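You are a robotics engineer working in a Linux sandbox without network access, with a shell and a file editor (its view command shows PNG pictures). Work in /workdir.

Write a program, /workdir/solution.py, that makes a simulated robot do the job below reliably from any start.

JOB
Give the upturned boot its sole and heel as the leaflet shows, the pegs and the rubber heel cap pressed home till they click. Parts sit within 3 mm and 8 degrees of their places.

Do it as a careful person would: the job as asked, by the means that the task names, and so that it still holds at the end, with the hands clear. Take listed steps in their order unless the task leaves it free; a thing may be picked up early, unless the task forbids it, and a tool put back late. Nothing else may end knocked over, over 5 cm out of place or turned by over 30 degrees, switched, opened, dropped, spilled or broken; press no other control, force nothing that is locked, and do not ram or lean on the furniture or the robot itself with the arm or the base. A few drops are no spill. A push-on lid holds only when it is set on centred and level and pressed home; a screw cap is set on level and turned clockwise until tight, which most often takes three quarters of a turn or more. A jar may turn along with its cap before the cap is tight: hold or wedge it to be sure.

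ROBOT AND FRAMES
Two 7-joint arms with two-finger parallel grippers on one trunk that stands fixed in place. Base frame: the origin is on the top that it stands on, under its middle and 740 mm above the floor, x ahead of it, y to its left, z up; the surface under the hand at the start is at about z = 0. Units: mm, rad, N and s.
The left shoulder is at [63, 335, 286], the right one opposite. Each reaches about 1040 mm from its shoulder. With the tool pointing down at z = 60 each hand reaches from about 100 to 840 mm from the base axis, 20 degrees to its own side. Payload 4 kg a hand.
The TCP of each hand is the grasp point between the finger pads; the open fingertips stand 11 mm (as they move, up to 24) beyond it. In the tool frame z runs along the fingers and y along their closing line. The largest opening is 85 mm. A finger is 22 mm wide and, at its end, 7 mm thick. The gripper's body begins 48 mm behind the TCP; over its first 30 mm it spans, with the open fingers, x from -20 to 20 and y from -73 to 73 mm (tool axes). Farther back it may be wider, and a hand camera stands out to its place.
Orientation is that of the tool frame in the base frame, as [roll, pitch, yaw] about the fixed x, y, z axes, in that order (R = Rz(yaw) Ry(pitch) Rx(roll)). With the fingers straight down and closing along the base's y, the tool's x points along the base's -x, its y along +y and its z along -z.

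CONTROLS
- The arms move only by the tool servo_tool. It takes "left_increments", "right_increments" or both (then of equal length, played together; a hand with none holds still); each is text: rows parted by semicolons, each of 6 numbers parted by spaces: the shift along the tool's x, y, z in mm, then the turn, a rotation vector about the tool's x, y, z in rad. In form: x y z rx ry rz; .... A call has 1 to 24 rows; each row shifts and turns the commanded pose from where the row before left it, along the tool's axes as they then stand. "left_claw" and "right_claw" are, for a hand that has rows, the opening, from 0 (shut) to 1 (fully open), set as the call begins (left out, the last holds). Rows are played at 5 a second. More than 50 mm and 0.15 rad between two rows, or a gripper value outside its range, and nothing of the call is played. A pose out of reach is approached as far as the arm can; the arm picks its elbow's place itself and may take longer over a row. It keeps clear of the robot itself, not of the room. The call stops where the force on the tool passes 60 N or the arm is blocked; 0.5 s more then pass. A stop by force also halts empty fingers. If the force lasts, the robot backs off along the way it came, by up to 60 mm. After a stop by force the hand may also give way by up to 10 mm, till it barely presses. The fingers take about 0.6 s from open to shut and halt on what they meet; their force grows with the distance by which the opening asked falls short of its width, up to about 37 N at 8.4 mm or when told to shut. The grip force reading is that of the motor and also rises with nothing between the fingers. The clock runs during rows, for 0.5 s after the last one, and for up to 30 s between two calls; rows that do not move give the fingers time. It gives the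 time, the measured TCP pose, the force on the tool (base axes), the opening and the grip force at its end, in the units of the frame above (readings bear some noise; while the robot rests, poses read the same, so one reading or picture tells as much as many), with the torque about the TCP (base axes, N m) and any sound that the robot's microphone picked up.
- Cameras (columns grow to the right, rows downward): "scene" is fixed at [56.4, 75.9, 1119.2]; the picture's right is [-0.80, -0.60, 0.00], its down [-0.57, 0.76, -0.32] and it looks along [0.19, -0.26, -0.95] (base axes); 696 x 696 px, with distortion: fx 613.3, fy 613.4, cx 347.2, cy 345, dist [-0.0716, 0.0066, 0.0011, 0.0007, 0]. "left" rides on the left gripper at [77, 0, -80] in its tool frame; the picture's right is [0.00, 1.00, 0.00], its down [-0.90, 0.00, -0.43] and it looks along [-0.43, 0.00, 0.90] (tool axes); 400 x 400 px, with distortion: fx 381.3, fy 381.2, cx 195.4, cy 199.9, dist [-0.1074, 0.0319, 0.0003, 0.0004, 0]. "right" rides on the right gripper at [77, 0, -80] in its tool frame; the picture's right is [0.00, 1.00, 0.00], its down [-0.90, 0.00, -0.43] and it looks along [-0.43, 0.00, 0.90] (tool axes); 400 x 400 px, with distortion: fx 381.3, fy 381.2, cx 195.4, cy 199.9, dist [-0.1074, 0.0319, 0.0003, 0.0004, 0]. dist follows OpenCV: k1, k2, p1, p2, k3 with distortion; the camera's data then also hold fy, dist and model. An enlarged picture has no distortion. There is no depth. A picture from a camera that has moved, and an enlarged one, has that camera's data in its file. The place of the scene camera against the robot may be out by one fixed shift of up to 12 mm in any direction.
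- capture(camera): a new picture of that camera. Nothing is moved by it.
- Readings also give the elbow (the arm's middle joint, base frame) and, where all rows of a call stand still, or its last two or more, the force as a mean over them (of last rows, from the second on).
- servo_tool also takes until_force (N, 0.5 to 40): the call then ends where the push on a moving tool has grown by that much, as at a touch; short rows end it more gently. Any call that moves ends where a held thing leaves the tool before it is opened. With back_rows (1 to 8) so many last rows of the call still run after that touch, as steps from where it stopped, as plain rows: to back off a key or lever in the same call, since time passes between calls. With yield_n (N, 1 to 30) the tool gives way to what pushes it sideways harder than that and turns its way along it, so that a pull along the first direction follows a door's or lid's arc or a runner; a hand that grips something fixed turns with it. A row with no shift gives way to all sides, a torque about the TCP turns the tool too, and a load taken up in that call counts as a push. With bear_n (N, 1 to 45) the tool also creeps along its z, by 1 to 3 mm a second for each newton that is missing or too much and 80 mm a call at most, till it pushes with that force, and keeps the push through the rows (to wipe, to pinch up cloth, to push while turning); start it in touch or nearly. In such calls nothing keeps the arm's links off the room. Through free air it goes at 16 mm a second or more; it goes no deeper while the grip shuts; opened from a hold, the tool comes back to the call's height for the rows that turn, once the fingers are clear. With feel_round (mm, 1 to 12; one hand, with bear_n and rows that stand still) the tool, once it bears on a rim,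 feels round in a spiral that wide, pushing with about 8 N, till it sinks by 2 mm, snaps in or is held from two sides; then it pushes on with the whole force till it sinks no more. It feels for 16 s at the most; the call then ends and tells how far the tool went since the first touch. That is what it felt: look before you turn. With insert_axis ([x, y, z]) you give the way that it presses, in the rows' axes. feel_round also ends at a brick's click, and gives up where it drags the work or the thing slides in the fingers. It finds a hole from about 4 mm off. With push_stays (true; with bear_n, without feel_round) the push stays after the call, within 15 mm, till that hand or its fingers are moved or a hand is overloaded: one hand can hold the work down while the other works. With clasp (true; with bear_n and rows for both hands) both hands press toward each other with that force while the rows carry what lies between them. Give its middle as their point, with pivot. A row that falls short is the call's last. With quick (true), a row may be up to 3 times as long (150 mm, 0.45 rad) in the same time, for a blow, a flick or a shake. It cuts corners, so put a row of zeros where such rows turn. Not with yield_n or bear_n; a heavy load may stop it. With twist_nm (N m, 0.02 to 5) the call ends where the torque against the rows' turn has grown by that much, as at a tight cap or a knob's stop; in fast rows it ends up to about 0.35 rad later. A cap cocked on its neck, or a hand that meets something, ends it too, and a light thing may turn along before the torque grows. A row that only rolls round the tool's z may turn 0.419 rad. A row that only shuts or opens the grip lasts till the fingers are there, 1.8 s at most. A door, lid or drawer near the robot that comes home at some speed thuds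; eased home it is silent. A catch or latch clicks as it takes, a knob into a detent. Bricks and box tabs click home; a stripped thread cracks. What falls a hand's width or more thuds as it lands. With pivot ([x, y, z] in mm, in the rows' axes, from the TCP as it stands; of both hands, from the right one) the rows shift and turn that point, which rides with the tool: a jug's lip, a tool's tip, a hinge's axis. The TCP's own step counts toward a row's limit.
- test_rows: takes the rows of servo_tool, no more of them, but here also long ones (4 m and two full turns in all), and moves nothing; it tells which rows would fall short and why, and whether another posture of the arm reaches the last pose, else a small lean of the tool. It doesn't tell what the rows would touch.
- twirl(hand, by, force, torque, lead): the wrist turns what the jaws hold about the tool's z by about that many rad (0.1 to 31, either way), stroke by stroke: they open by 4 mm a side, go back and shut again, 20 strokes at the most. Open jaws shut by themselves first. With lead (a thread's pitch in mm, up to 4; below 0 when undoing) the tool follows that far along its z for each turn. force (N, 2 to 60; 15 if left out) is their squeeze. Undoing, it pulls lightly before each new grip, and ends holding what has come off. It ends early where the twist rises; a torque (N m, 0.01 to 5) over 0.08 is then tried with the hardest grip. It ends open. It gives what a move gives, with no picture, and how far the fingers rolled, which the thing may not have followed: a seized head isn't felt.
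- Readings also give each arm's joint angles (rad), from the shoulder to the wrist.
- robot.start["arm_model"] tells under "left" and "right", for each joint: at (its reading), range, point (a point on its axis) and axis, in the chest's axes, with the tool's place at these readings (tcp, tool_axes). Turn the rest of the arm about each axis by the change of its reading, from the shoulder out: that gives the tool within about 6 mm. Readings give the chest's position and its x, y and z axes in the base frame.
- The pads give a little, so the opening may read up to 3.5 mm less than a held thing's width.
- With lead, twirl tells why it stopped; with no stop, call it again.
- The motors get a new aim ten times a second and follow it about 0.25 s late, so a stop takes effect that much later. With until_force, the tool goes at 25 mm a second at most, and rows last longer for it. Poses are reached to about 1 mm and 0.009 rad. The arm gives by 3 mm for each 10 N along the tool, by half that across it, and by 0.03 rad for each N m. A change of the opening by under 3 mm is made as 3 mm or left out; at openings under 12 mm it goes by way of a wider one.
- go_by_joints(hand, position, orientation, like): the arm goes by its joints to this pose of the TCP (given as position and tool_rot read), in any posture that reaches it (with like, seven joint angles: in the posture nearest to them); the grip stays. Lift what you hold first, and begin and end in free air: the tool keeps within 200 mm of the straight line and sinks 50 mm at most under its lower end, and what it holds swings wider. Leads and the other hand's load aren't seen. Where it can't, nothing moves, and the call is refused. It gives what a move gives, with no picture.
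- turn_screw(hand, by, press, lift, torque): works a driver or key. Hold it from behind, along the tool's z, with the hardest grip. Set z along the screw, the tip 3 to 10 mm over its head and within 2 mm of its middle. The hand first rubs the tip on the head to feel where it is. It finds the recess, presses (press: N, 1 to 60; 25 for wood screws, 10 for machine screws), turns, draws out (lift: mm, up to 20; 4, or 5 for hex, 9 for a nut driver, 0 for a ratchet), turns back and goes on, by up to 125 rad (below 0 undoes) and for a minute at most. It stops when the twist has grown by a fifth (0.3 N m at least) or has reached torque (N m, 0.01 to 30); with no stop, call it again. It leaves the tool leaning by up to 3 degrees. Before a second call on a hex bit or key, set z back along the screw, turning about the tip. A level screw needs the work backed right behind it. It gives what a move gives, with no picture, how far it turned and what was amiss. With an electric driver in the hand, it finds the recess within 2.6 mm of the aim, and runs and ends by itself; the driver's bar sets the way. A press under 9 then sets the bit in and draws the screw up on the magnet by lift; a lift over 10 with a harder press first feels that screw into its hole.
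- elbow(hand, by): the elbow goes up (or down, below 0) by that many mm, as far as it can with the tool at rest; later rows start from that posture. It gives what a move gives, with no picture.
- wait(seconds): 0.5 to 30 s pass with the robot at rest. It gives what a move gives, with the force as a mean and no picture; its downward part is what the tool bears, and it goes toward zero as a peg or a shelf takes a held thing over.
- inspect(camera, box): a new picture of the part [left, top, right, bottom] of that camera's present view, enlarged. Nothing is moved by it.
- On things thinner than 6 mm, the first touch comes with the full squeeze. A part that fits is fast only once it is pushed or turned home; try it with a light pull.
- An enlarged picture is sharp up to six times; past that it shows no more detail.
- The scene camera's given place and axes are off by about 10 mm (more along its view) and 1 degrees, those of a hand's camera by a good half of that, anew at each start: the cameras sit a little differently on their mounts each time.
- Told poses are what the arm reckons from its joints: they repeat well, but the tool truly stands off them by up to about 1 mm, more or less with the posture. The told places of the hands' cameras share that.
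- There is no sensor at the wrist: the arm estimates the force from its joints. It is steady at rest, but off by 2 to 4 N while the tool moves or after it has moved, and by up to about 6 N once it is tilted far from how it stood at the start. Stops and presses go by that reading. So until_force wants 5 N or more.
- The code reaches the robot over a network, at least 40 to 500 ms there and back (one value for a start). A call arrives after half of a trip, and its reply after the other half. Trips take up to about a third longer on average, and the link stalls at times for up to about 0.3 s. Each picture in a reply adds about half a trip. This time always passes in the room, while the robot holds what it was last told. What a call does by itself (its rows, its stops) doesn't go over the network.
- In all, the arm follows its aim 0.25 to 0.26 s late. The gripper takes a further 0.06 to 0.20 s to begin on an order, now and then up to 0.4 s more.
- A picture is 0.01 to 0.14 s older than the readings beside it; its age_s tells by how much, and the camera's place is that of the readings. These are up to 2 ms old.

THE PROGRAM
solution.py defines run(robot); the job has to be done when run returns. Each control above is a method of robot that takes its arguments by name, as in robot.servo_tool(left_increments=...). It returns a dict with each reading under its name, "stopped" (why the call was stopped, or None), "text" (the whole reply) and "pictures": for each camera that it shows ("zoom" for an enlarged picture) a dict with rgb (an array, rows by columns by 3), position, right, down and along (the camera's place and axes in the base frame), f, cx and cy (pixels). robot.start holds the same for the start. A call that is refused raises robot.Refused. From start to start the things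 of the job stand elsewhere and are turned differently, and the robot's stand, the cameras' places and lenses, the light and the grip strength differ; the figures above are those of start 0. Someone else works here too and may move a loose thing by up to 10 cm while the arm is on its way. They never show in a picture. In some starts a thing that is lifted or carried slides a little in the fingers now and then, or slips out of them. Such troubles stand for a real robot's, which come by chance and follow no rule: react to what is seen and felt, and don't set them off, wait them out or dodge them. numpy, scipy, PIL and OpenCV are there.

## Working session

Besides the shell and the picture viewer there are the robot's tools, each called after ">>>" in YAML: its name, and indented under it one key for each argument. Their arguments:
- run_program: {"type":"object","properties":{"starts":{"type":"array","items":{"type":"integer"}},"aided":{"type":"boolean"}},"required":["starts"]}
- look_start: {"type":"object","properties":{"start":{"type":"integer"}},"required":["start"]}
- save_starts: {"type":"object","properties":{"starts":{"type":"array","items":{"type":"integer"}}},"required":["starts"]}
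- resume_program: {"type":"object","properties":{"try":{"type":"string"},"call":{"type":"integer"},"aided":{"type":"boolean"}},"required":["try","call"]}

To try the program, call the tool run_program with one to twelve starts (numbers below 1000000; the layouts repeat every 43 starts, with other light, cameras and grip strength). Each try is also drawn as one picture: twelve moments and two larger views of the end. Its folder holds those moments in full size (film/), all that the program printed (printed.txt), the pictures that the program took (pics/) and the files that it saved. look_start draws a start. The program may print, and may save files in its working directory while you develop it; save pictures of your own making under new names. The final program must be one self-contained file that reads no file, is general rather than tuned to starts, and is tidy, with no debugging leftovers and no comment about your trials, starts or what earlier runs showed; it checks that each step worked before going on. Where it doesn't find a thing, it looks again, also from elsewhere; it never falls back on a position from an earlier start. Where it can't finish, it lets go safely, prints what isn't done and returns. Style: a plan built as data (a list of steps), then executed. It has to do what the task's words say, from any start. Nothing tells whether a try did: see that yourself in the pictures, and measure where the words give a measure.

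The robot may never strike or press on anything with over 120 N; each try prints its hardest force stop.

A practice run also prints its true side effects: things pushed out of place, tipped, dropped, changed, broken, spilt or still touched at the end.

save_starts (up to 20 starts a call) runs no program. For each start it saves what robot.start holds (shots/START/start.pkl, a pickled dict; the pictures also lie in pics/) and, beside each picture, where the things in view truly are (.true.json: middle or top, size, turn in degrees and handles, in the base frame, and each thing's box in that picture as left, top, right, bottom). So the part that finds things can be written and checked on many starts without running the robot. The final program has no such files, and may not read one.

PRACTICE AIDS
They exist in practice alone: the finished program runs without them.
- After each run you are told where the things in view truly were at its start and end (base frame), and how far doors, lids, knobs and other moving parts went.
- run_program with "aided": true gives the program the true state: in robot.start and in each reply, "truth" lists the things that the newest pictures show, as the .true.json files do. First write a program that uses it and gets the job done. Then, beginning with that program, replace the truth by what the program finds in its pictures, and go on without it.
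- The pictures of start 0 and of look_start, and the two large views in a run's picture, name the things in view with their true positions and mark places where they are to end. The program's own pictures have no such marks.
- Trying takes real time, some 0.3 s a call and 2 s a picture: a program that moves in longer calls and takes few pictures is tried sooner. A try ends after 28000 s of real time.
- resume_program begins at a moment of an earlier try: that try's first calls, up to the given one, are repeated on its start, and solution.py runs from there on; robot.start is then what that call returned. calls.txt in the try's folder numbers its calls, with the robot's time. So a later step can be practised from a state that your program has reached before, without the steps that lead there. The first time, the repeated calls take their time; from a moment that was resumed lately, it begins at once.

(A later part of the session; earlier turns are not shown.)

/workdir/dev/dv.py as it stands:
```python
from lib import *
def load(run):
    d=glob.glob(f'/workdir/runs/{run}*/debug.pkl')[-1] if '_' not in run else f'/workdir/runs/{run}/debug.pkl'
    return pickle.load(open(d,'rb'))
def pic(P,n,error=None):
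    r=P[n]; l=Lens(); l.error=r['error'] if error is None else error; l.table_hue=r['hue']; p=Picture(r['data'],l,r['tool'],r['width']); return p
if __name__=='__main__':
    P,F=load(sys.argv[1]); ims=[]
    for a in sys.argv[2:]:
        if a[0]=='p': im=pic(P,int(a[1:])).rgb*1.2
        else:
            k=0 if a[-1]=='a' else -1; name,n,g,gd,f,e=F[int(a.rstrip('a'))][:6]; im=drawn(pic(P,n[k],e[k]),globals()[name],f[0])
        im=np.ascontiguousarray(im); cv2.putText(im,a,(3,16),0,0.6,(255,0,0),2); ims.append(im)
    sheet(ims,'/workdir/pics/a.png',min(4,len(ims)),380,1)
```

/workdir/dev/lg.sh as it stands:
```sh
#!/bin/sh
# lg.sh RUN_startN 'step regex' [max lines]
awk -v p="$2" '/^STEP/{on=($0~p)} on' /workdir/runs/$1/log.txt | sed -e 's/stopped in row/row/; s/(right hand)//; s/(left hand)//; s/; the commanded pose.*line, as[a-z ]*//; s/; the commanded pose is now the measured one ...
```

```bash
cd /workdir; cat dev/p5_*.py dev/p6_*.py dev/p8_*.py; sed -n 286,304p dev/p7_steps.py
```

```text
# --------------------------------------------------------------------------------------------------------- workbench

SURVEY = [("left", move(400, 130, 470) @ downward(0, 10 * DEGREE)),
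          ("right", move(310, -280, 470) @ downward(0, 20 * DEGREE)),
          ("left", move(330, 230, 470) @ downward(-90 * DEGREE, 12 * DEGREE)),
          ("right", move(330, -120, 470) @ downward(0, 10 * DEGREE)),
          ("left", move(250, 100, 470) @ downward(40 * DEGREE, 20 * DEGREE)),
          ("right", move(300, -60, 470) @ downward(60 * DEGREE, 25 * DEGREE))]
# Yaw against the arm's own direction, pitch and distance of the views by which a camera is trued on the boot: three of
# the far ones first, then the near ones, which are like those at work.
FAR_VIEWS = [(0, 25, 300), (0, -5, 220), (-75, 45, 240), (0, 50, 240), (75, 25, 220), (-40, 30, 240), (40, 0, 240)]
NEAR_VIEWS = [(-140, 0, 150), (-90, 25, 160), (-45, 0, 145), (0, 30, 160), (45, 0, 145), (90, 25, 160), (140, 0, 150)]
TABLE_GRID = np.array(list(product(np.arange(-240.0, 640, 80), np.arange(-680.0, 700, 80), [10.0])))
VIEW_DOUBT = doubt(0.3, 0.3, 0.3, 0.002, 0.002, 0.002)      # between two poses of an arm


class Bench:
    """The two arms and what they know of the table."""

    def __init__(self, robot):
        self.robot = robot
        self.left, self.right = Arm(robot, "left"), Arm(robot, "right")
        self.arms = {"left": self.left, "right": self.right}
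        self.room = Room([self.left.linkage.shoulder, self.right.linkage.shoulder])
        for arm, other in ((self.left, self.right), (self.right, self.left)):
            arm.room, arm.other = self.room, other
        self.boots = {}         # the boot's pose as each arm measures it
        self.overviews = []
        self.unseen = TABLE_GRID
        self.searched = []      # where the part that is being looked for is not
        self.active = self.right

    def take_in(self, picture):
        """Learns the boot's place and the room's bounds from a wide picture, and keeps it for finding parts."""
        picture.lens.learn_hue(picture)
        self.overviews.append(picture)
        if self.room.boot is None:
            for hint in spot(BOOT, picture, SEAT_HEIGHT + 5, count=1):
                found = fit(BOOT, [picture], hint.pose, doubt(10, 10, 10, 0.01, 0.01, 0.1), 6)
                if hint.score > 0.55 and found.support > 0.7:
                    self.room.boot = found.pose
        self.room.note(picture)
        clear, inside = picture.sample(cv2.erode(picture.clear, np.ones((25, 25)), borderValue=0), TABLE_GRID[:, None])
        rays = np.linspace(TABLE_GRID, picture.camera[:3, 3], 16)[1:]
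        unhidden = self.room.body_distance(rays.reshape(-1, 3)).reshape(15, -1).min(0) > 0
        seen = TABLE_GRID[(clear[:, 0] > 0.9) & inside[:, 0] & unhidden]
        self.unseen = self.unseen[length(self.unseen[:, None] - seen).min(1, initial=99) > 1]
        return picture

    def explore(self, near):
        """Looks at the nearest stretch of table that has not been seen lately. Tells whether there was one."""
        places = self.unseen[self.room.distance(self.unseen) > -25]
        if len(places):
            nearest = places[np.argmin(length(places - near))]
            self.unseen = self.unseen[length(self.unseen - nearest) > 90]
            arm = self.view(places[length(places - nearest) < 170].mean(0), 380) or self.view(nearest, 300)
            if arm:
                self.take_in(arm.look())
        return len(places) > 0

    def survey(self):
        """Looks over the table from high up. Tells whether the boot and the leaflet were found."""
        for arm in self.arms.values():
            arm.lens.learn_hue(arm.first_view)
        for index, (name, tool) in enumerate(SURVEY):
            arm = self.arms[name]
            if index < 3 or self.room.leaflet is None:
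                if arm.route(tool) is None:
                    self.make_way(arm, tool[:3, 3])
                arm.travel(tool)
                self.take_in(arm.look())
        for arm in self.arms.values():
            self.room.note(arm.first_view)
        return self.room.leaflet is not None

    def make_way(self, arm, *places):
        """Parks the other arm well away from the places where an arm is going to work."""
        self.active, idle = arm, arm.other

        def distance(angles):
            balls = idle.balls(angles, idle.width)
            rods = [(place * [1, 1, 0], place * [1, 1, 0] + 700 * UP) for place in places]
            rods += [(top, arm.linkage.shoulder + 400 * UP) for _, top in rods]
            return min(np.min(rod_distance(balls[:, :3], *rod) - balls[:, 3]) for rod in rods)

        choices = [(min(distance(idle.angles), 260), None)]
        for yaw, (reach, height, pitch) in product(np.arange(-120, 121, 15), ((270, 330, 0), (400, 400, 10), (380, 660, 40))):
            tool = move(*idle.linkage.shoulder[:2], height, yaw=yaw * DEGREE) @ move(reach) @ downward(0, pitch * DEGREE)
            angles = idle.posture(tool, 25) if choices[0][0] < 240 else None
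            if angles is not None:
                choices.append((min(distance(angles), 260) - 12 * np.abs(angles - idle.angles).max() - 10, tool))
        for _, tool in sorted(choices, key=lambda choice: -choice[0]):
            if tool is None:
                return
            if idle.route(tool):
                return idle.travel(tool)

    def view(self, point, distance, arms=None):
        """Brings a camera to look at a point. Gives its arm, or None."""
        def effort(arm):
            return abs(length(point[:2] - arm.linkage.shoulder[:2]) - 350) + 120 * (arm is not self.active)

        for arm in sorted(arms or self.arms.values(), key=effort):
            self.make_way(arm, point)
            if arm.view(point, distance):
                return arm
        return None

    def true_camera(self, arm):
        """Measures the boot from several sides, which tells both its pose and how the camera sits on the hand."""
        boot, sightings = self.room.boot, []
        self.make_way(arm, boot[:3, 3], apply(boot, 2 * BOOT.middle))
        outward = np.arctan2(*(boot[:2, 3] - arm.linkage.shoulder[:2])[::-1])
        for view in FAR_VIEWS + NEAR_VIEWS:
            near, (yaw, pitch, distance) = view in NEAR_VIEWS, view
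            middle = apply(boot, (40, 0, 0) if near else BOOT.middle)
            tool = arm.viewpoint(middle, distance, outward + yaw * DEGREE, pitch * DEGREE)
            if near != (len(sightings) >= 3) or arm.posture(tool) is None or arm.route(tool) is None:
                continue
            arm.travel(tool)
            picture = arm.look()
            hints = [] if near else spot(BOOT, picture, middle[2], middle, 30, count=1)
            guess, spread = hints[0].pose if hints else boot, 3 if near else 10
            found = fit(BOOT, [picture], guess, doubt(spread, spread, spread, 0.03, 0.03, 0.05), 4 if near else 6)
            if found.support > 0.75:
                sightings.append((picture.told, inverse(picture.camera) @ found.pose, found.doubt + VIEW_DOUBT))
                boot, arm.lens.error = reconcile(sightings, boot)
                self.room.boot = boot
        self.boots[arm.name] = boot
        return len(sightings) >= 5


def reconcile(sightings, boot):
    """The pose of the level boot and the error of the camera's mount that agree best with sightings of the boot."""
    about = move(*BOOT.middle)

    def unpack(values):
        return move(*values[:3], yaw=values[3]), nudge(values[4:])

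    def misfits(values):
        frame, error = unpack(values)
        parts = [np.linalg.solve(np.linalg.cholesky(spread), gap(told @ error @ seen @ about, frame @ about))
                 for told, seen, spread in sightings]
        return np.concatenate(parts + [values[4:] / np.repeat([6, 0.01], 3), [(values[2] - SEAT_HEIGHT) / 0.7]])

    start = np.r_[boot[:3, 3], heading(boot), np.zeros(6)]
    return unpack(least_squares(misfits, start, x_scale=[1, 1, 1, 0.01] + [1] * 3 + [0.01] * 3).x)


# ----------------------------------------------------------------------------------------------------- finding parts

# shape is the part as it shows; side is 1 where it lies right way up and -1 where it lies upside down.
Sighting = namedtuple("Sighting", "shape side pose doubt pictures")
PEDESTAL = 17.0         # height at which the small parts are laid out


def corners(shape, frame, margin):
    """The corners of a box round a posed shape."""
    points = shape.edges(shape.middle + [300, 0, 100])[0]
    return apply(frame, list(product(*zip(points.min(0) - margin, points.max(0) + margin))))


def tilted(shape, frame, **angles):
    return frame @ move(*shape.middle, **angles) @ move(*-shape.middle)


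def guesses(shape, level):
    """Poses, with their doubts, in which a plate may lie where its colour was seen."""
    if shape is PEG_BLOCK:
        yield level, doubt(5, 5, 0.3, 0.005, 0.005, 0.1)
    elif shape.arched:
        for pitch, yaw in product((0, -0.3, 0.3), (0, np.pi)):
            yield tilted(shape, level, yaw=yaw, pitch=pitch), doubt(10, 10, 15, 0.25, 0.25, 0.1)
    else:
        yield level, doubt(5, 5, 10, 0.01, 0.01, 0.1)
        for roll, pitch in ((0, 0), (0.3, 0), (-0.3, 0), (0, 0.3), (0, -0.3)):
            yield tilted(shape, level, roll=roll, pitch=pitch), doubt(5, 5, 10, 0.2, 0.2, 0.2)


def readings(shape, picture, point, radius):
    """The ways in which a loose part may lie near a point, by the colours in a picture."""
    if shape is PEG:
        for (outline, placing), spread in zip(PEG_OUTLINES, (doubt(8, 4, 4, 0.1, 0.05, 0.01), doubt(4, 4, 5, 0.01, 0.01, 0.01))):
            for hint in spot(outline, picture, point[2] + outline.top - 10, point, radius):
                yield from [Sighting(PEG, 1, hint.pose @ placing, spread, [])] * (hint.score > 0.3)
    else:
        for side in (1, -1) if shape.arched else (1,):
            model = shape if side > 0 else shape.reshaped(1, side)
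            for hint in spot(model, picture, point[2], point, radius, count=2):
                if hint.score > 0.3:
                    yield from (Sighting(model, side, *guess, []) for guess in guesses(model, hint.pose))


def recognise(room, shape, picture, point, radius):
    """The reading of a picture that its edges bear out best, or None. The likelier readings come first."""
    best, support = None, 0.7
    for reading in readings(shape, picture, point, radius):
        found = fit(reading.shape, [picture], reading.pose, reading.doubt, 3 + shape.size / 30)
        overhang = shape.size / 2 if len(shape.holes) else 3
        if found.support > support and room.bears(apply(found.pose, reading.shape.inner), overhang):
            best, support = reading._replace(pose=found.pose), found.support + (0.03 if shape.arched else 0.12)
        if support > 0.93:
            break
    return best


def examine(bench, arm, shape, point):
    """Looks for a loose part near a point, and measures it in an enlarged picture. Gives the sighting or None."""
    rough = recognise(bench.room, shape, bench.take_in(arm.look()), point, 50 if point[2] < 100 else 90)
    if rough is None:
        return None
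    picture = arm.look(corners(rough.shape, rough.pose, 10))
    spread = rough.doubt + doubt(0, 0, 0, 0.02, 0.02, 0)
    found = fit(rough.shape, [picture], rough.pose, spread, 3)
    ray = picture.camera[:3, 3] - apply(found.pose, rough.shape.middle)
    sunk = max(2 - apply(found.pose, rough.shape.inner)[:, 2].min(), 0)
    frame = move(*sunk * ray / ray[2]) @ found.pose
    return rough._replace(pose=frame, doubt=spread, pictures=[picture]) if found.support > 0.6 else None


def with_side(found):
    """The sighting of a small plate that has tumbled, with the side that it shows: the shank's back has no rib, the
    cap's has holes, and a lift's outline is not quite the same on both sides."""
    shape, _, frame, spread, pictures = found
    if shape is SHANK:
        over = relief(pictures[0], frame @ move(z=2.5), 15, 4.3) < 0.02
    elif shape is CAP:
        over = relief(pictures[0], frame @ move(HOLES[0][0], 0, CAP.top), 1.5, 18) > 0.07
    elif shape in (BROWN_LIFT, CREAM_LIFT, RED_LIFT):
        right, wrong = (fit(model, pictures, frame, spread, 2).misfit for model in (shape, shape.reshaped(1, -1)))
        over = wrong < 0.85 * right
    else:
        over = False
    return found._replace(shape=shape.reshaped(1, -1), side=-1) if over else found


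def leads(bench, shape, places):
    """Points where a plate may lie: the given ones, then what pictures hint at, with new pictures as they run out."""
    height = PEDESTAL + shape.thickness if 40 < shape.size < 100 else max(shape.top, 12)
    read, faint = [], []
    yield from places
    while True:
        unread = [picture for picture in bench.overviews if picture not in read]
        if unread:
            read.append(unread[-1])
            hints = [hint for hint in spot(shape, unread[-1], height) if hint.score > 0.3]
            faint = sorted(faint + [hint for hint in hints if hint.score <= 0.6], key=lambda hint: hint.score)[-5:]
            yield from (apply(hint.pose, shape.middle) for hint in hints if hint.score > 0.6)
        elif faint:
            yield apply(faint.pop().pose, shape.middle)
        elif not bench.explore(places[0] if places else bench.room.boot[:3, 3]):
            return


def search(bench, shape, points):
    """Looks closely at one point after another until a loose part is found. Gives its sighting or None."""
    for point in points:
        new = all(shape is not sought or length(point - other) > 45 for sought, other in bench.searched)
        if new and bench.room.distance(point[None])[0] > -25:
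            arm = bench.view(point, 190 + 0.55 * shape.size)
            bench.searched.append((shape, point))
            found = arm and examine(bench, arm, shape, point)
            if found:
                return found
    return None


def above_block(points):
    return points[..., 2] > 14


def peg_in_block(bench):
    """The sighting of a peg that stands in the block, or None."""
    block = search(bench, PEG_BLOCK, leads(bench, PEG_BLOCK, []))
    if block is None:
        return None
    picture, slots = block.pictures[-1], [block.pose @ move(x, 0, 4.0) for x in (-40, 0, 40)]
    likeness = picture.likeness(PEG.colour)
    slots = [slot for slot in slots if picture.sample(likeness, apply(slot, PEG.inner[12:])[:, None])[0].mean() > 0.25]
    slot = max(slots, key=lambda slot: length(slot[:3, 3] - bench.right.linkage.shoulder), default=None)
    return None if slot is None else Sighting(PEG, 1, slot, doubt(1, 1, 0.7, 0.015, 0.015, 0.01), [])


def locate(bench, shape, places, mistakes):
    """Finds a loose part, first at the places where it was last known to be, but not where it was mistaken twice."""
    bench.searched = [(shape, place) for place in mistakes if np.sum(length(mistakes - place) < 45) > 1]
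    if shape is PEG:
        found = (search(bench, PEG, places) or peg_in_block(bench)
                 or search(bench, PEG, leads(bench, PEG_OUTLINES[0][0], places)))
    else:
        found = search(bench, shape, leads(bench, shape, places))
    if found is None:
        mistakes.clear()
        bench.unseen = TABLE_GRID
        raise Trouble("it was not found")
    return found
ATTEMPTS = 12


def persist(name, attempt, *arguments):
    """Repeats an attempt until it tells of success."""
    for _ in range(ATTEMPTS):
        try:
            if attempt(*arguments):
                return
        except Trouble as trouble:
            print(f"{name}: {trouble}")
    raise Trouble(f"{name} did not succeed")


def prepare(bench):
    persist("the survey of the table", bench.survey)
    for arm in (bench.left, bench.right):
        try:
            persist(f"truing the {arm.name} camera", bench.true_camera, arm)
        except Trouble:
            del bench.arms[arm.name]
            bench.active = arm.other
    if not bench.arms:
        raise Trouble("neither camera could be trued on the boot")


def execute(bench, plan):
    """Carries out the steps in their order. Gives the fitter that was at work last, and the steps that are not done."""
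    for number, step in enumerate(plan):
        fitter = Fitter(bench, step)
        try:
            persist(step.name, step.work, fitter)
        except Trouble:
            return fitter, plan[number:]
        if step.shape is PEG:
            bench.room.pegs.append(step.seat[:2, 3])
    return fitter, []


def run(robot):
    bench, undone = Bench(robot), PLAN
    try:
        prepare(bench)
        fitter, undone = execute(bench, PLAN)
        fitter.recover()
        if fitter.held is not None:
            fitter.set_down()
        bench.active.line(raised(bench.active.aim, 60), until_force=10)
    except Trouble as trouble:
        print(f"Stopped: {trouble}.")
    print(f"Not done: {', '.join(step.name for step in undone)}." if undone else "The sole and the heel are fitted.")
            raise Trouble("the fingers met something on their way down")
        arm.open(max(grip.width - grip.squeeze, 0))
        self.held, self.misses, self.found = inverse(arm.tool) @ found.pose, 0, self.found._replace(pose=found.pose)
        if self.is_squashed() and step.grips is sole_grips:
            self.step, self.tried = step._replace(grips=soft_sole_grips), []
            if abs(grip.tool[0, 3] - SOLE_BALANCE) > 12:
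                self.let_go(approach(arm.aim, 24))
                raise Trouble("it yields, and has to be taken by its middle")
        if not self.is_gripped():
            self.tried[-1][2] = 5
            self.let_go(approach(arm.aim, 24))
            raise Trouble("the fingers did not close on it")
        arm.load = np.c_[apply(self.held, shape.inner[::4]), np.full(len(shape.inner[::4]), 4)]
        self.lift()

    def lift(self):
        """Lifts the part. One that hangs askew on a peg is levelled first, or it would draw the peg out; one that lies
        under the boot is drawn out from there."""
        arm, step, seat = self.arm, self.step, self.bench.boots[self.arm.name] @ self.step.seat
```

>>> run_program:
  starts: [93,119,128,126]

```text
start 93: the program ran to its end; ended at 679 s after 336 calls; force stops 0; side effects: none; picture: runs/071_start93/film.png
truly, at the start (base frame, mm): leather midsole middle [187.0, 153.0, 9.0], turned -152.0 degrees; rubber outsole middle [-169.0, 74.0, 11.0], turned -152.0 degrees; brown heel lift middle [460.0, -108.0, 19.0], turned -42.0 degrees; cream heel lift middle [333.0, 4.0, 19.0], turned -42.0 degrees; red heel lift middle [397.0, -52.0, 19.0], turned -42.0 degrees; steel shank middle [268.0, -71.0, 19.0], turned -42.0 degrees; cork filler middle [332.0, -127.0, 19.0], turned -42.0 degrees; beech peg middle [72.0, -124.0, 21.0], turned -33.0 degrees; beech peg middle [106.0, -145.0, 21.0], turned -33.0 degrees; beech peg middle [140.0, -167.0, 21.0], turned -33.0 degrees; rubber heel cap middle [395.0, -184.0, 21.0], turned -42.0 degrees; leaflet middle [354.0, 273.0, 133.0], turned -45.0 degrees; heel board middle [362.0, -94.0, 9.0], turned -42.0 degrees
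truly, at the end (base frame, mm): leather midsole middle [121.0, 46.0, 150.0], turned -45.0 degrees; rubber outsole middle [121.0, 46.0, 154.0], turned -45.0 degrees; brown heel lift middle [72.0, 94.0, 154.0], turned -45.0 degrees; cream heel lift middle [73.0, 93.0, 159.0], turned -45.0 degrees; red heel lift middle [73.0, 93.0, 163.0], turned -45.0 degrees; beech peg middle [72.0, 77.0, 152.0], turned -135.0 degrees; beech peg middle [89.0, 94.0, 152.0], turned 27.0 degrees; beech peg middle [65.0, 101.0, 152.0], turned -30.0 degrees; rubber heel cap middle [73.0, 92.0, 170.0], turned -45.0 degrees; leaflet middle [354.0, 273.0, 133.0], turned -45.0 degrees; sole board middle [-122.0, 215.0, 14.0], turned -34.0 degrees; peg block middle [106.0, -145.0, 8.0], turned -32.0 degrees
peg 2: probe [1.4 0. ] @209 | leather midsole: the right arm has no free way @346x2 | leather midsole: set_down @353 | rubber outsole: it yields, and has to be taken by its middle @467 | The sole and the heel are fitted. @679

start 119: the program ran to its end; ended at 2156 s after 710 calls; force stops 0; side effects: none; picture: runs/071_start119/film.png
truly, at the start (base frame, mm): leather midsole middle [195.0, 142.0, 9.0], turned -131.0 degrees; rubber outsole middle [-137.0, 183.0, 18.0], turned 46.0 degrees; brown heel lift middle [494.0, -118.0, 19.0], turned -51.0 degrees; cream heel lift middle [387.0, 14.0, 19.0], turned -51.0 degrees; red heel lift middle [441.0, -53.0, 19.0], turned -51.0 degrees; steel shank middle [310.0, -50.0, 19.0], turned -51.0 degrees; cork filler middle [364.0, -116.0, 19.0], turned -51.0 degrees; beech peg middle [139.0, -99.0, 21.0], turned -44.0 degrees; beech peg middle [168.0, -127.0, 21.0], turned -44.0 degrees; beech peg middle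 [197.0, -155.0, 21.0], turned -44.0 degrees; rubber heel cap middle [416.0, -182.0, 21.0], turned -51.0 degrees; heel board middle [399.0, -87.0, 9.0], turned -51.0 degrees; leaflet middle [263.0, 358.0, 133.0], turned -44.0 degrees; peg block middle [168.0, -127.0, 8.0], turned -44.0 degrees
truly, at the end (base frame, mm): leather midsole middle [6.0, -142.0, 5.0], turned 149.0 degrees; brown heel lift middle [494.0, -118.0, 19.0], turned -51.0 degrees; cream heel lift middle [387.0, 14.0, 19.0], turned -51.0 degrees; red heel lift middle [441.0, -53.0, 19.0], turned -51.0 degrees; cork filler middle [150.0, 21.0, 150.0], turned -45.0 degrees; beech peg middle [72.0, 78.0, 152.0], turned -45.0 degrees; beech peg middle [88.0, 94.0, 152.0], turned 15.0 degrees; rubber heel cap middle [416.0, -182.0, 21.0], turned -51.0 degrees; peg block middle [173.0, -128.0, 8.0], turned -46.0 degrees; heel board middle [399.0, -87.0, 9.0], turned -51.0 degrees; sole board middle [-123.0, 192.0, 14.0], turned -28.0 degrees
peg 1: probe [-1.4  0. ] @165 | peg 3: the left arm has no free way @239x2 | peg 3: set_down @250 | leather midsole: the right hand stop in row 2: LEFT; the command @450 | leather midsole: it was not found @748x5 | leather midsole: the left arm has no free way @2126 | leather midsole: set_down @2130 | Not done: leather midsole, rubber outsole, brown heel lift, crea @2155

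start 128: the program ran to its end; ended at 631 s after 265 calls; force stops 0; side effects: none; picture: runs/071_start128/film.png
truly, at the start (base frame, mm): leather midsole middle [327.0, 120.0, 12.0], turned 5.0 degrees; rubber outsole middle [228.0, 279.0, 12.0], turned -6.0 degrees; brown heel lift middle [478.0, -323.0, 19.0], turned -92.0 degrees; cream heel lift middle [485.0, -154.0, 19.0], turned -92.0 degrees; red heel lift middle [481.0, -239.0, 19.0], turned -92.0 degrees; steel shank middle [385.0, -151.0, 19.0], turned -92.0 degrees; cork filler middle [382.0, -236.0, 19.0], turned -92.0 degrees; beech peg middle [170.0, -157.0, 21.0], turned -79.0 degrees; beech peg middle [178.0, -197.0, 21.0], turned -79.0 degrees; beech peg middle [185.0, -236.0, 21.0], turned -79.0 degrees; rubber heel cap middle [378.0, -320.0, 21.0], turned -92.0 degrees; leaflet middle [646.0, 6.0, 133.0], turned -88.0 degrees; heel board middle [427.0, -238.0, 9.0], turned -92.0 degrees; peg block middle [178.0, -197.0, 8.0], turned -79.0 degrees
truly, at the end (base frame, mm): leather midsole middle [340.0, 126.0, 10.0], turned 6.0 degrees; rubber outsole middle [228.0, 280.0, 12.0], turned -5.0 degrees; brown heel lift middle [478.0, -323.0, 19.0], turned -92.0 degrees; cream heel lift middle [485.0, -154.0, 19.0], turned -92.0 degrees; red heel lift middle [481.0, -239.0, 19.0], turned -92.0 degrees; steel shank middle [317.0, 10.0, 145.0], turned -90.0 degrees; cork filler middle [321.0, -42.0, 150.0], turned -91.0 degrees; beech peg middle [305.0, 54.0, 152.0], turned -75.0 degrees; beech peg middle [329.0, 54.0, 152.0], turned -60.0 degrees; beech peg middle [317.0, 76.0, 152.0], turned -90.0 degrees; rubber heel cap middle [378.0, -320.0, 21.0], turned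 -92.0 degrees; sole board middle [347.0, 281.0, 14.0], turned -74.0 degrees; peg block middle [178.0, -197.0, 8.0], turned -79.0 degrees; leaflet middle [646.0, 6.0, 133.0], turned -88.0 degrees; heel board middle [427.0, -238.0, 9.0], turned -92.0 degrees
leather midsole: the fingers did not close on it @402x5 | leather midsole: the fingers met something on their way down @520x2 | Not done: leather midsole, rubber outsole, brown heel lift, crea @630

start 126: the program ran to its end; ended at 551 s after 287 calls; force stops 0; side effects: none; picture: runs/071_start126/film.png
truly, at the start (base frame, mm): leather midsole middle [363.0, 403.0, 25.0], turned -85.0 degrees; rubber outsole middle [196.0, 436.0, 13.0], turned 12.0 degrees; brown heel lift middle [484.0, -172.0, 19.0], turned -89.0 degrees; cream heel lift middle [481.0, -2.0, 19.0], turned -89.0 degrees; red heel lift middle [483.0, -87.0, 19.0], turned -89.0 degrees; steel shank middle [381.0, -5.0, 19.0], turned -89.0 degrees; cork filler middle [383.0, -90.0, 19.0], turned -89.0 degrees; beech peg middle [203.0, -66.0, 21.0], turned -101.0 degrees; rubber heel cap middle [384.0, -175.0, 21.0], turned -89.0 degrees; leaflet middle [591.0, 287.0, 133.0], turned -78.0 degrees; heel board middle [428.0, -89.0, 9.0], turned -89.0 degrees; sole board middle [308.0, 399.0, 14.0], turned -85.0 degrees
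truly, at the end (base frame, mm): leather midsole middle [317.0, 147.0, 150.0], turned -90.0 degrees; rubber outsole middle [317.0, 146.0, 155.0], turned -90.0 degrees; brown heel lift middle [317.0, 215.0, 154.0], turned -90.0 degrees; cream heel lift middle [317.0, 214.0, 159.0], turned -90.0 degrees; red heel lift middle [317.0, 214.0, 163.0], turned -90.0 degrees; beech peg middle [305.0, 204.0, 152.0], turned -135.0 degrees; beech peg middle [329.0, 204.0, 152.0], turned -133.0 degrees; beech peg middle [317.0, 226.0, 152.0], turned -90.0 degrees; rubber heel cap middle [317.0, 213.0, 170.0], turned -90.0 degrees; sole board middle [308.0, 399.0, 14.0], turned -85.0 degrees; leaflet middle [591.0, 287.0, 133.0], turned -78.0 degrees; peg block middle [211.0, -27.0, 8.0], turned -101.0 degrees; heel board middle [428.0, -89.0, 9.0], turned -89.0 degrees
The sole and the heel are fitted. @550
```

```bash
cd /workdir; dev/lg.sh 071_start128 'leather midsole' 70 200; ls runs/071_start128/pics | tail -30
```

```text
STEP leather midsole call 157
 r travel t369 #158 [ 460. -330.2 400. ] err [-0.33 0.8 0.14 0.07 0.03 0.11] w50.8/0 F[ 3. -1. 4.] 
 l travel t373 #159 [315.9 128.3 188.1] err [-0.31 0.52 -0.12 -0.01 -0. 0.09] w14.9/0 F[ 4. -0. 2.] 
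 l line t375 #160 [315.9 128.3 188.1] err [-0.28 0.31 0. -0.12 -0. 0.09] w84.8/0 F[ 4. -0. 2.] {'opening': 85.0} 
 fit48 MIDSOLE p[52] (247.66 110.40 8.54 | -18.91 3.00 5.01) sup 0.99 moved [ 0.35 1.14 2.45 -18.88 3.14 -0.49]
 fit49 MIDSOLE p[53] (247.68 110.33 8.76 | -18.52 3.14 5.07) sup 0.99 moved [ 0.03 -0.07 0.04 0.39 0.11 0.1 ]
 grip right (14.66 0.02 21.23 | 180.00 10.00 180.00) pitch -10 cost 0.0 side 1 cpu 0.2
 l travel t381 #163 [293.8 464.8 330. ] err [ 0.29 0.05 0. 0.03 -0.11 0.21] w84.8/0 F[ 2. -2. 0.] 
 r travel t390 #165 [256. 132. 71.4] err [-0.03 0.77 0.75 -0.01 -0.13 0.01] w50.8/0 F[ 4. -2. 2.] 
 r line t391 #166 [256. 132. 71.4] err [ 0.03 0.41 0.23 -0.01 -0.13 0.01] w58.9/0 F[ 4. -1. 2.] {'opening': 59.0} 
 fit50 MIDSOLE p[53, 54] (249.07 110.78 8.92 | -17.60 3.35 5.24) sup 0.98 moved [1.44 0.37 0.14 0.91 0.15 0.22]
 r line t394 #168 [260.7 125.5 51.5] err [-0.51 -0.09 0.29 -0.1 0.06 0.02] w58.9/0 F[ 3. -1. 2.] u15 
 r line t396 #169 [264.2 118.6 28.8] err [ 0.18 0.1 -0.31 -0.16 0.06 0.02] w59.1/0 F[ 3. -0. 4.] u8 
 r line t398 #170 [264.2 118.6 28.8] err [ 0.11 1.15 -4.85 -0.17 -0.01 -0.02] w30.0/0 F[ 3. -0. 9.] {'opening': 30.0} 
 r line t401 #171 [264.2 118.6 28.8] err [ 0.12 0.9 -4.99 0. 0.1 -0.05] w59.1/0 F[ 3. -2. 2.] {'opening': 59.0} 
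 r line t402 #172 [260.7 125.5 51.5] err [-0.21 -0.04 -0.39 -0.05 0.1 -0.05] w59.1/0 F[ 3. -1. 1.] 
>>> leather midsole: the fingers did not close on it
 r line t405 #173 [260.7 125.5 86.5] err [ 0.24 -0.25 -0.27 0. 0.1 -0.05] w59.1/0 F[ 3. -2. 1.] u15 
 r travel t413 #175 [ 427.1 -428.6 660. ] err [ 0.3 0.18 0.12 0.16 -0.18 -0.08] w59.1/0 F[ 3. -3. 3.] 
 l travel t417 #176 [318.6 133.5 190.6] err [ 0.17 0.41 0.49 -0.05 -0.4 -0.12] w84.8/0 F[ 2. 0. -1.] 
 fit51 MIDSOLE p[55] (254.64 100.50 11.90 | -12.51 4.88 13.30) sup 0.97 moved [ 0.28 2.63 1.08 -12.56 4.72 1.83]
 fit52 MIDSOLE p[56] (254.76 100.51 12.72 | -12.57 5.21 13.34) sup 0.97 moved [ 0.1 -0.04 0.37 -0.06 0.31 0.11]
 grip right (5.86 -0.16 22.61 | 180.00 -20.00 0.00) pitch 20 cost 1.5 side 1 cpu 0.2
 l travel t423 #179 [293.8 464.8 330. ] err [ 0.11 -0.05 -0.1 -0.03 0.23 0.03] w84.8/0 F[ 2. -2. 0.] 
 r travel t430 #181 [247.9 113.2 76.7] err [-0.16 0.38 0.15 -0.03 0.21 -0.08] w59.1/0 F[ 2. -2. 4.] 
 r line t432 #182 [247.9 113.2 76.7] err [-0.07 0.52 0.1 0.08 0.21 -0.08] w55.9/0 F[ 2. -1. 4.] {'opening': 56.1} 
 fit53 MIDSOLE p[56, 57] (255.68 101.57 12.79 | -11.72 5.81 13.52) sup 0.94 moved [ 1.23 1.03 -0.41 0.83 0.55 0.3 ]
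 r line t434 #184 [255.7 110.8 57.1] err [-0.21 0.13 0.35 -0.3 -0.08 0.01] w55.9/0 F[ 4. -2. 3.] u15 
 r line t437 #185 [262.5 107.8 34.3] err [ 0.15 -0.33 0.13 -0.3 -0.08 0.01] w55.9/0 F[ 2. -2. 4.] u8 
 r line t439 #186 [262.5 107.8 34.3] err [ 1.53 -0.2 -2.34 0.08 0.12 0.17] w27.5/2 F[2. 0. 5.] {'opening': 27.1} 
 r line t441 #187 [262.5 107.8 34.3] err [ 1.68 -0.2 -2.83 0.08 0.01 0.14] w55.9/0 F[2. 0. 1.] {'opening': 56.1} 
 r line t442 #188 [255.7 110.8 57.1] err [-0.42 0.17 -0.43 0.1 0.03 0.04] w55.9/0 F[ 2. -1. 2.] 
>>> leather midsole: the fingers did not close on it
 r line t445 #189 [255.7 110.8 92.1] err [-0.03 0.29 0.32 0.08 0.01 0.14] w55.9/0 F[ 4. -1. 1.] u15 
 r travel t451 #191 [ 446.4 -226.7 400. ] err [-0.03 0.03 0.3 -0.05 -0.09 0.16] w55.9/0 F[ 1. -0. 2.] 
 l travel t455 #192 [323.7 133.9 192.1] err [-0.08 0.66 0.24 0.02 -0.35 0.21] w84.8/0 F[2. 1. 0.] 
 fit54 MIDSOLE p[58] (256.18 111.06 7.34 | -17.96 2.53 9.12) sup 0.99 moved [ -0.85 0.7 -1.98 -17.89 2.96 -2.46]
 fit55 MIDSOLE p[59] (256.27 111.00 7.78 | -17.60 2.85 9.22) sup 0.99 moved [0.11 0. 0.02 0.35 0.27 0.2 ]
 grip right (5.57 -0.16 21.73 | 180.00 10.00 180.00) pitch -10 cost 1.5 side 1 cpu 0.2
 l travel t461 #195 [293.8 464.8 330. ] err [-0.35 0.15 -0.1 -0.21 0.11 0.26] w84.8/0 F[ 2. -2. -2.] 
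 r travel t469 #197 [254. 130.7 71.5] err [ 0.33 -0.25 -0. 0.03 -0.03 -0.03] w56.4/0 F[ 2. -2. -0.] 
 r line t471 #198 [254. 130.7 71.5] err [ 0.3 -0.15 -0.03 -0.08 -0.03 -0.03] w56.4/0 F[ 2. -2. 0.] {'opening': 56.1} 
 fit56 MIDSOLE p[59, 60] (257.89 111.87 8.41 | -16.45 3.28 9.47) sup 0.93 moved [1.76 0.64 0.41 1.14 0.34 0.36]
 r line t473 #200 [259.6 125. 51.8] err [ 0.07 -0.17 0.59 0.09 0.06 0.17] w55.9/0 F[ 1. -2. 2.] u15 
 r line t476 #201 [263.6 118.9 28.9] err [-0.04 0.14 0.12 0.08 0.04 0.11] w55.9/0 F[ 2. -1. 4.] u8 
 r line t478 #202 [263.6 118.9 28.9] err [-0.9 1.54 -5.34 -0.09 -0.07 0.15] w27.3/0 F[1. 2. 8.] {'opening': 27.1} 
 r line t480 #203 [263.6 118.9 28.9] err [-0.82 1.8 -5.21 0.09 0.06 0.17] w56.4/0 F[ 1. -2. 2.] {'opening': 56.1} 
 r line t482 #204 [259.6 125. 51.8] err [ 0.17 -0.24 -0.14 0.07 0.03 0.06] w56.4/0 F[ 4. -0. 1.] 
>>> leather midsole: the fingers did not close on it
 r line t484 #205 [259.6 125. 86.8] err [ 0.43 0.4 -0.36 0.09 0.06 0.17] w56.4/0 F[ 1. -1. 0.] u15 
 r travel t501 #208 [ 389.1 -520.2 660. ] err [-0.07 0.15 0.6 0. -0.24 0.11] w56.4/0 F[ 5. -2. 1.] 
 l travel t505 #209 [326.2 139.7 190.1] err [-0.29 0.38 -0.54 0.02 -0.18 0.2 ] w84.8/0 F[ 3. -0. 0.] 
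 fit57 MIDSOLE p[61] (256.54 107.14 7.95 | -18.43 2.85 11.40) sup 0.99 moved [ 0.24 1.48 0.11 -18.41 2.92 -0.13]
 fit58 MIDSOLE p[62] (256.62 107.17 8.43 | -18.32 3.06 11.44) sup 1.00 moved [ 0.1 -0.02 0.2 0.11 0.19 0.1 ]
 grip left (112.00 0.75 25.73 | 180.00 0.00 0.00) pitch 0 cost 4.0 side 1 cpu 0.1
 l travel t514 #213 [365.2 152.5 70.3] err [-0.14 -0.28 -0.08 0.02 -0.22 0.21] w84.8/0 F[ 1. -1. 1.] 
 l line t516 #214 [365.2 152.5 70.3] err [-0.06 -0.19 -0.27 0.02 -0.22 0.21] w74.0/0 F[ 1. -1. 1.] {'opening': 73.8} 
 fit59 MIDSOLE p[62, 63] (256.46 106.70 9.28 | -17.94 3.28 11.41) sup 0.96 moved [-0.26 -0.68 0.37 0.38 0.21 0.04]
 l line t518 #216 [365.5 145.1 50.3] err [-0.25 0.05 0.25 -0.25 -0.01 0.25] w74.0/0 F[ 3. -1. 0.] u15 
 l line t520 #217 [365.7 137.6 27.5] err [ 0.31 -0.29 -8.63 0.03 0.15 0.12] w74.0/0 F[-0. -1. 3.] u8 row 8 : FORCE
>>> leather midsole: the fingers met something on their way down
 l line t523 #218 [365.7 140.3 70.7] err [-0.27 -0.44 0.41 -0.2 0.14 0.18] w74.0/0 F[ 1. -1. -2.] u15 
 l travel t528 #220 [323.6 137.1 190.4] err [-0.04 0.23 0.4 -0.02 0.28 0.11] w74.0/0 F[ 2. 1. -1.] 
 l line t530 #221 [323.6 137.1 190.4] err [-0.05 0.09 0.4 -0.03 0.17 -0. ] w84.8/0 F[ 2. 1. -1.] {'opening': 85.0} 
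 fit60 MIDSOLE p[64] (256.76 107.06 8.68 | -18.47 3.16 11.45) sup 1.00 moved [ 0.95 2.02 0.11 -18.45 3.22 -0.04]
 fit61 MIDSOLE p[65] (256.76 107.07 8.89 | -18.46 3.12 11.41) sup 1.00 moved [-0.01 -0.13 0.24 0.01 -0.02 -0.05]
 grip right (5.57 -0.16 21.73 | 180.00 -10.00 0.00) pitch 10 cost 1.5 side 1 cpu 0.5
 l travel t536 #224 [293.8 464.8 330. ] err [-0.37 -0.21 0.6 -0.32 -0. 0.09] w84.8/0 F[ 1. -0. 2.] 
 route right 4 cpu 0.3
 r travel t549 #228 [253.8 127.6 71.6] err [ 0.06 0.1 0.6 0.1 -0.06 -0.36] w56.4/0 F[ 2. -2. 3.] 
228_left.json
228_left.png
229_zoom.json
229_zoom.png
235_zoom.json
235_zoom.png
247_left.json
247_left.png
248_zoom.json
248_zoom.png
252_left.json
252_left.png
260_left.json
260_left.png
261_zoom.json
261_zoom.png
268_zoom.json
268_zoom.png
279_left.json
279_left.png
280_zoom.json
280_zoom.png
285_zoom.json
285_zoom.png
292_left.json
292_left.png
293_zoom.json
293_zoom.png
299_zoom.json
299_zoom.png
```

View /workdir/runs/071_start128/film.png

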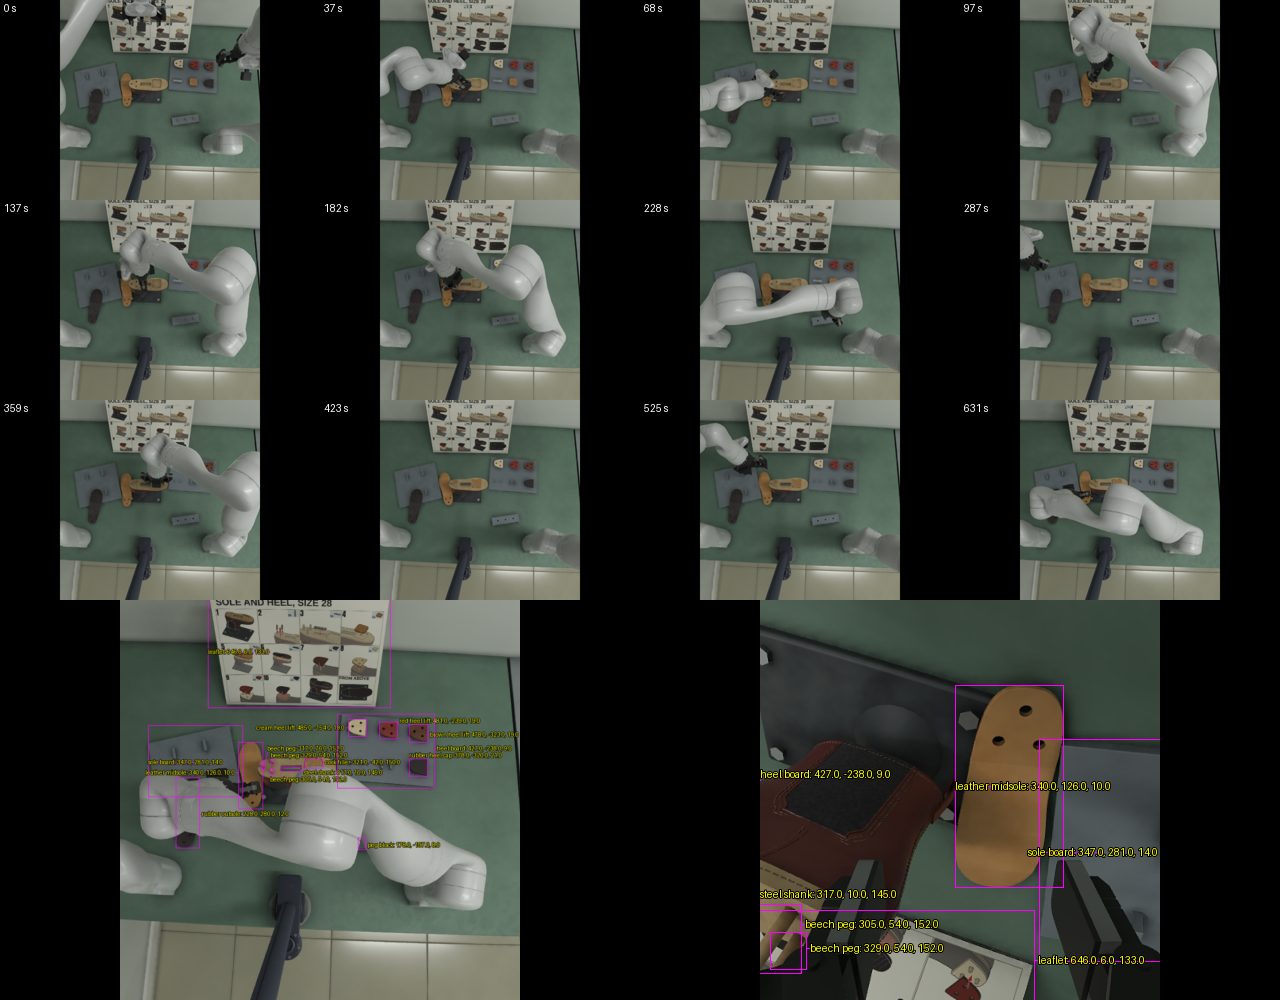

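```bash
cd /workdir/dev; python3 dv2.py 071_start128:48 071_start128:50 071_start128:51 071_start128:53 071_start128:59 071_start128:p55; cat dv2.py | head -40; cat p2_shapes.py
```

```text
from dv import *
# dv2.py run:fit run:pN ...  (brightened)
ims=[]; cache={}
for a in sys.argv[1:]:
    run,k=a.split(':'); P,F=cache.setdefault(run,None) or load(run); cache[run]=(P,F)
    if k[0]=='p': im=pic(P,int(k[1:])).rgb*1.2
    else:
        name,n,g,gd,f,e=F[int(k)][:6]; p=pic(P,n[-1],e[-1]); p.rgb=255*(p.rgb/255)**0.6; im=drawn(p,globals()[name or 'OUTSOLE'],f[0])
    im=np.ascontiguousarray(im); cv2.putText(im,a[4:],(3,16),0,0.5,(255,0,0),1); ims.append(im)
sheet(ims,'/workdir/pics/a.png',min(4,len(ims)),380,1)


# ------------------------------------------------------------------------------------------------------------ shapes
# The boot's frame has its origin in the rear peg hole, x toward the toe and z up. Soles, lifts and the cap have theirs
# under their rear hole, the other parts under their middle.

INSOLE = [(-12.4, 0), (-11, -9.2), (-5.4, -16.1), (5, -20.6), (20, -23.7), (40, -25.7), (58, -26.9), (76, -28.5),
          (94, -29.8), (112, -30.1), (130.1, -28.5), (146.4, -24.3), (158.6, -18.2), (167, -10.7), (171, -0.1),
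          (170.6, 10.2), (165.5, 19.4), (155.9, 25.4), (141.9, 29.8), (126, 31.5), (110, 31.4), (93.9, 29.5),
          (77.9, 26.9), (66, 25.1), (56, 24.5), (40, 24.6), (20, 23.5), (5, 20.7), (-5.4, 16.1), (-11, 9.2)]
HOLES = [(22, -12), (22, 12), (0, 0)]
BREAST = 36.0           # where the flat front of the heel lies
SEAT_HEIGHT = 142.6     # of the boot's heel seat above the table
RAMP = np.arctan2(9.42, 54.7)
PEG_LENGTH, PEG_RADIUS, PEG_CHAMFER, PEG_DEPTH = 34.5, 3.0, 1.2, 8.0
PEG_TOP = PEG_LENGTH - PEG_DEPTH

# A colour as log(red / green), log(blue / green) and log(green), each less that of the table, and their tolerances.
Colour = namedtuple("Colour", "red blue light hue_spread light_spread shiny", defaults=(0.06, 0.35, False))


def arch(x):
    """Height of the insole along the boot."""
    return np.interp(x, [39.3, 94, 141, 241], [0, 9.42, 9.42, -4.2])


def resample(loop, spacing):
    """Evenly spaced points along a closed polygon."""
    loop = np.vstack([loop, loop[:1]])
    run = np.r_[0, np.cumsum(length(np.diff(loop, axis=0)))]
    spots = np.linspace(0, run[-1], int(run[-1] / spacing), endpoint=False)
    return np.c_[np.interp(spots, run, loop[:, 0]), np.interp(spots, run, loop[:, 1])]


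def sole_outline(margin):
    knots = np.array(INSOLE + INSOLE[:1])
    run = np.r_[0, np.cumsum(length(np.diff(knots, axis=0)))]
    curve, spots = CubicSpline(run, knots, bc_type="periodic"), np.arange(0, run[-1], 0.5)
    return curve(spots) + margin * unit(curve(spots, 1))[:, ::-1] * [1, -1]


def heel_outline(margin):
    outline = sole_outline(margin)
    return outline[outline[:, 0] <= BREAST + 0.25]


def rounded_box(x, y, size_x, size_y, radius):
    angles = (np.arange(64) + 0.5) * np.pi / 32
    ring = np.c_[np.cos(angles), np.sin(angles)]
    return (x, y) + np.sign(ring) * (size_x / 2 - radius, size_y / 2 - radius) + radius * ring


def peg_holes(radius):
    return [rounded_box(x, y, 2 * radius, 2 * radius, radius) for x, y in HOLES]


class Plate:
    """A flat or arched part, given by the outlines in its upper face (all anticlockwise)."""

    shading = 0.6       # how much the log of the brightness varies over it

    def __init__(self, outline, thickness, colour, holes=(), pockets=(), arched=False, top=None):
        self.outline, self.holes, self.thickness, self.colour = outline, holes, thickness, colour
        self.top = thickness if top is None else top
        self.arched = arched
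        self.size = np.ptp(outline[:, 0])
        self.middle = self.on_top((outline.min(0) + outline.max(0))[None] / 2)[0]
        loops = [(outline, 1, 1.2 + self.size / 80)] + [(loop, -1, 1.3) for loop in holes]
        edges = []
        for loop, side, spacing in loops + [(loop, -1, 4.0) for loop in pockets]:
            fine = self.on_top(resample(loop, spacing / 4))
            tangents = unit(np.roll(fine, -1, axis=0) - np.roll(fine, 1, axis=0))
            edges.append(np.c_[fine, tangents, side * np.cross(tangents, UP), np.full(len(fine), side > 0)][::4])
        edges = np.vstack(edges)
        self.points, self.tangents, self.outward = edges[:, :3], edges[:, 3:6], edges[:, 6:9]
        self.walls = edges[:, 9] * thickness
        self.inner = (self.points - 2.0 * self.outward)[self.walls > 0]

    def on_top(self, places):
        return np.c_[places, self.top + self.arched * arch(places[:, 0])]

    def reshaped(self, along, across):
        """The part with its length and its width scaled; -1 across turns it over."""
        sign, centre = int(np.sign(across)), self.middle[:2] * [1, 0]
        outline, *holes = [(loop[::sign] - centre) * [along, across] + centre for loop in [self.outline, *self.holes]]
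        return Plate(outline, self.thickness, self.colour, holes, arched=sign * self.arched)

    def edges(self, eye):
        """Points on the edges seen from the eye, their tangents, outward directions and the walls under them."""
        return self.points, self.tangents, self.outward, self.walls


class Peg:
    """A chamfered dowel along z."""

    colour, arched, holes, shading = Colour(0.42, -0.2, -0.05, 0.12, 0.5), False, (), 3.0
    size = top = PEG_LENGTH
    middle = PEG_LENGTH / 2 * UP
    inner = np.outer(np.arange(2, PEG_LENGTH - 1), UP)

    def edges(self, eye):
        """The silhouette from the eye: two straight sides and the two rounded ends."""
        view = unit(self.middle - eye)
        side = unit(np.cross(view, UP))
        along = np.cross(side, view)
        heights = np.outer(np.linspace(2, PEG_LENGTH - 2, 26), UP)
        points = [heights + PEG_RADIUS * side, heights - PEG_RADIUS * side]
        outward = [np.tile(side, (26, 1)), np.tile(-side, (26, 1))]
        angles = np.linspace(25, 155, 9) * DEGREE
        for end, sign in ((0, -1), (PEG_LENGTH, 1)):
            normals = np.outer(np.cos(angles), side) + sign * np.outer(np.sin(angles), along)
            spokes = unit(normals * [1, 1, 0])
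            face = end * UP + (PEG_RADIUS - PEG_CHAMFER) * spokes
            shoulder = (end - sign * PEG_CHAMFER) * UP + PEG_RADIUS * spokes
            points.append(np.where(np.sum((face - shoulder) * normals, axis=1, keepdims=True) > 0, face, shoulder))
            outward.append(normals)
        points, outward = np.vstack(points), np.vstack(outward)
        tangents = np.cross(view, outward)
        tangents[:52] = UP
        return points, tangents, outward, np.zeros(len(points))


BOOT = Plate(sole_outline(0), 7.0, Colour(0.33, -0.175, 0.27), peg_holes(3.25), arched=True, top=0,
             pockets=[rounded_box(66.5, 0, 52, 14, 3.2), rounded_box(118, 3.5, 44, 42, 8.2)])
PEG_BLOCK = Plate(rounded_box(0, 0, 140, 40, 0.5), 16.0, Colour(0.125, 0.155, 0.03, 0.05))
PEG = Peg()
LYING = move(-PEG_LENGTH / 2, 0, PEG_RADIUS, pitch=np.pi / 2)       # a peg's pose when it lies on the origin
# How a loose peg looks from above, lying and standing, with its pose in that outline's frame.
PEG_OUTLINES = [(Plate(rounded_box(0, 0, PEG_LENGTH, 6, 1), PEG_RADIUS, PEG.colour), LYING),
                (Plate(rounded_box(0, 0, 7, 7, 3.5), 25.0, PEG.colour), move())]
SHANK = Plate(rounded_box(0, 0, 50, 12, 3.1), 1.5, Colour(0.17, 0.12, 0.45, 0.035, 0.4, shiny=True))
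CORK = Plate(rounded_box(0, 0, 42, 40, 8.3), 4.0, Colour(0.48, -0.33, 0.03, 0.08))
MIDSOLE = Plate(sole_outline(1.5), 4.0, Colour(0.48, -0.32, 0.1, 0.07), peg_holes(3.5), arched=True)
OUTSOLE = Plate(sole_outline(1.5), 4.5, Colour(0.25, 0.115, -0.68), peg_holes(3.5), arched=True)
BROWN_LIFT = Plate(heel_outline(0.5), 4.4, Colour(0.55, -0.085, -0.5, 0.08), peg_holes(3.55))
CREAM_LIFT = Plate(heel_outline(-0.33), 4.4, Colour(0.26, -0.085, 0.46), peg_holes(3.55))
RED_LIFT = Plate(heel_outline(-1.1), 4.4, Colour(0.92, 0.01, -0.66, 0.14), peg_holes(3.55))
CAP = Plate(heel_outline(-1.63), 6.6, Colour(0.245, 0.115, -0.65))
```

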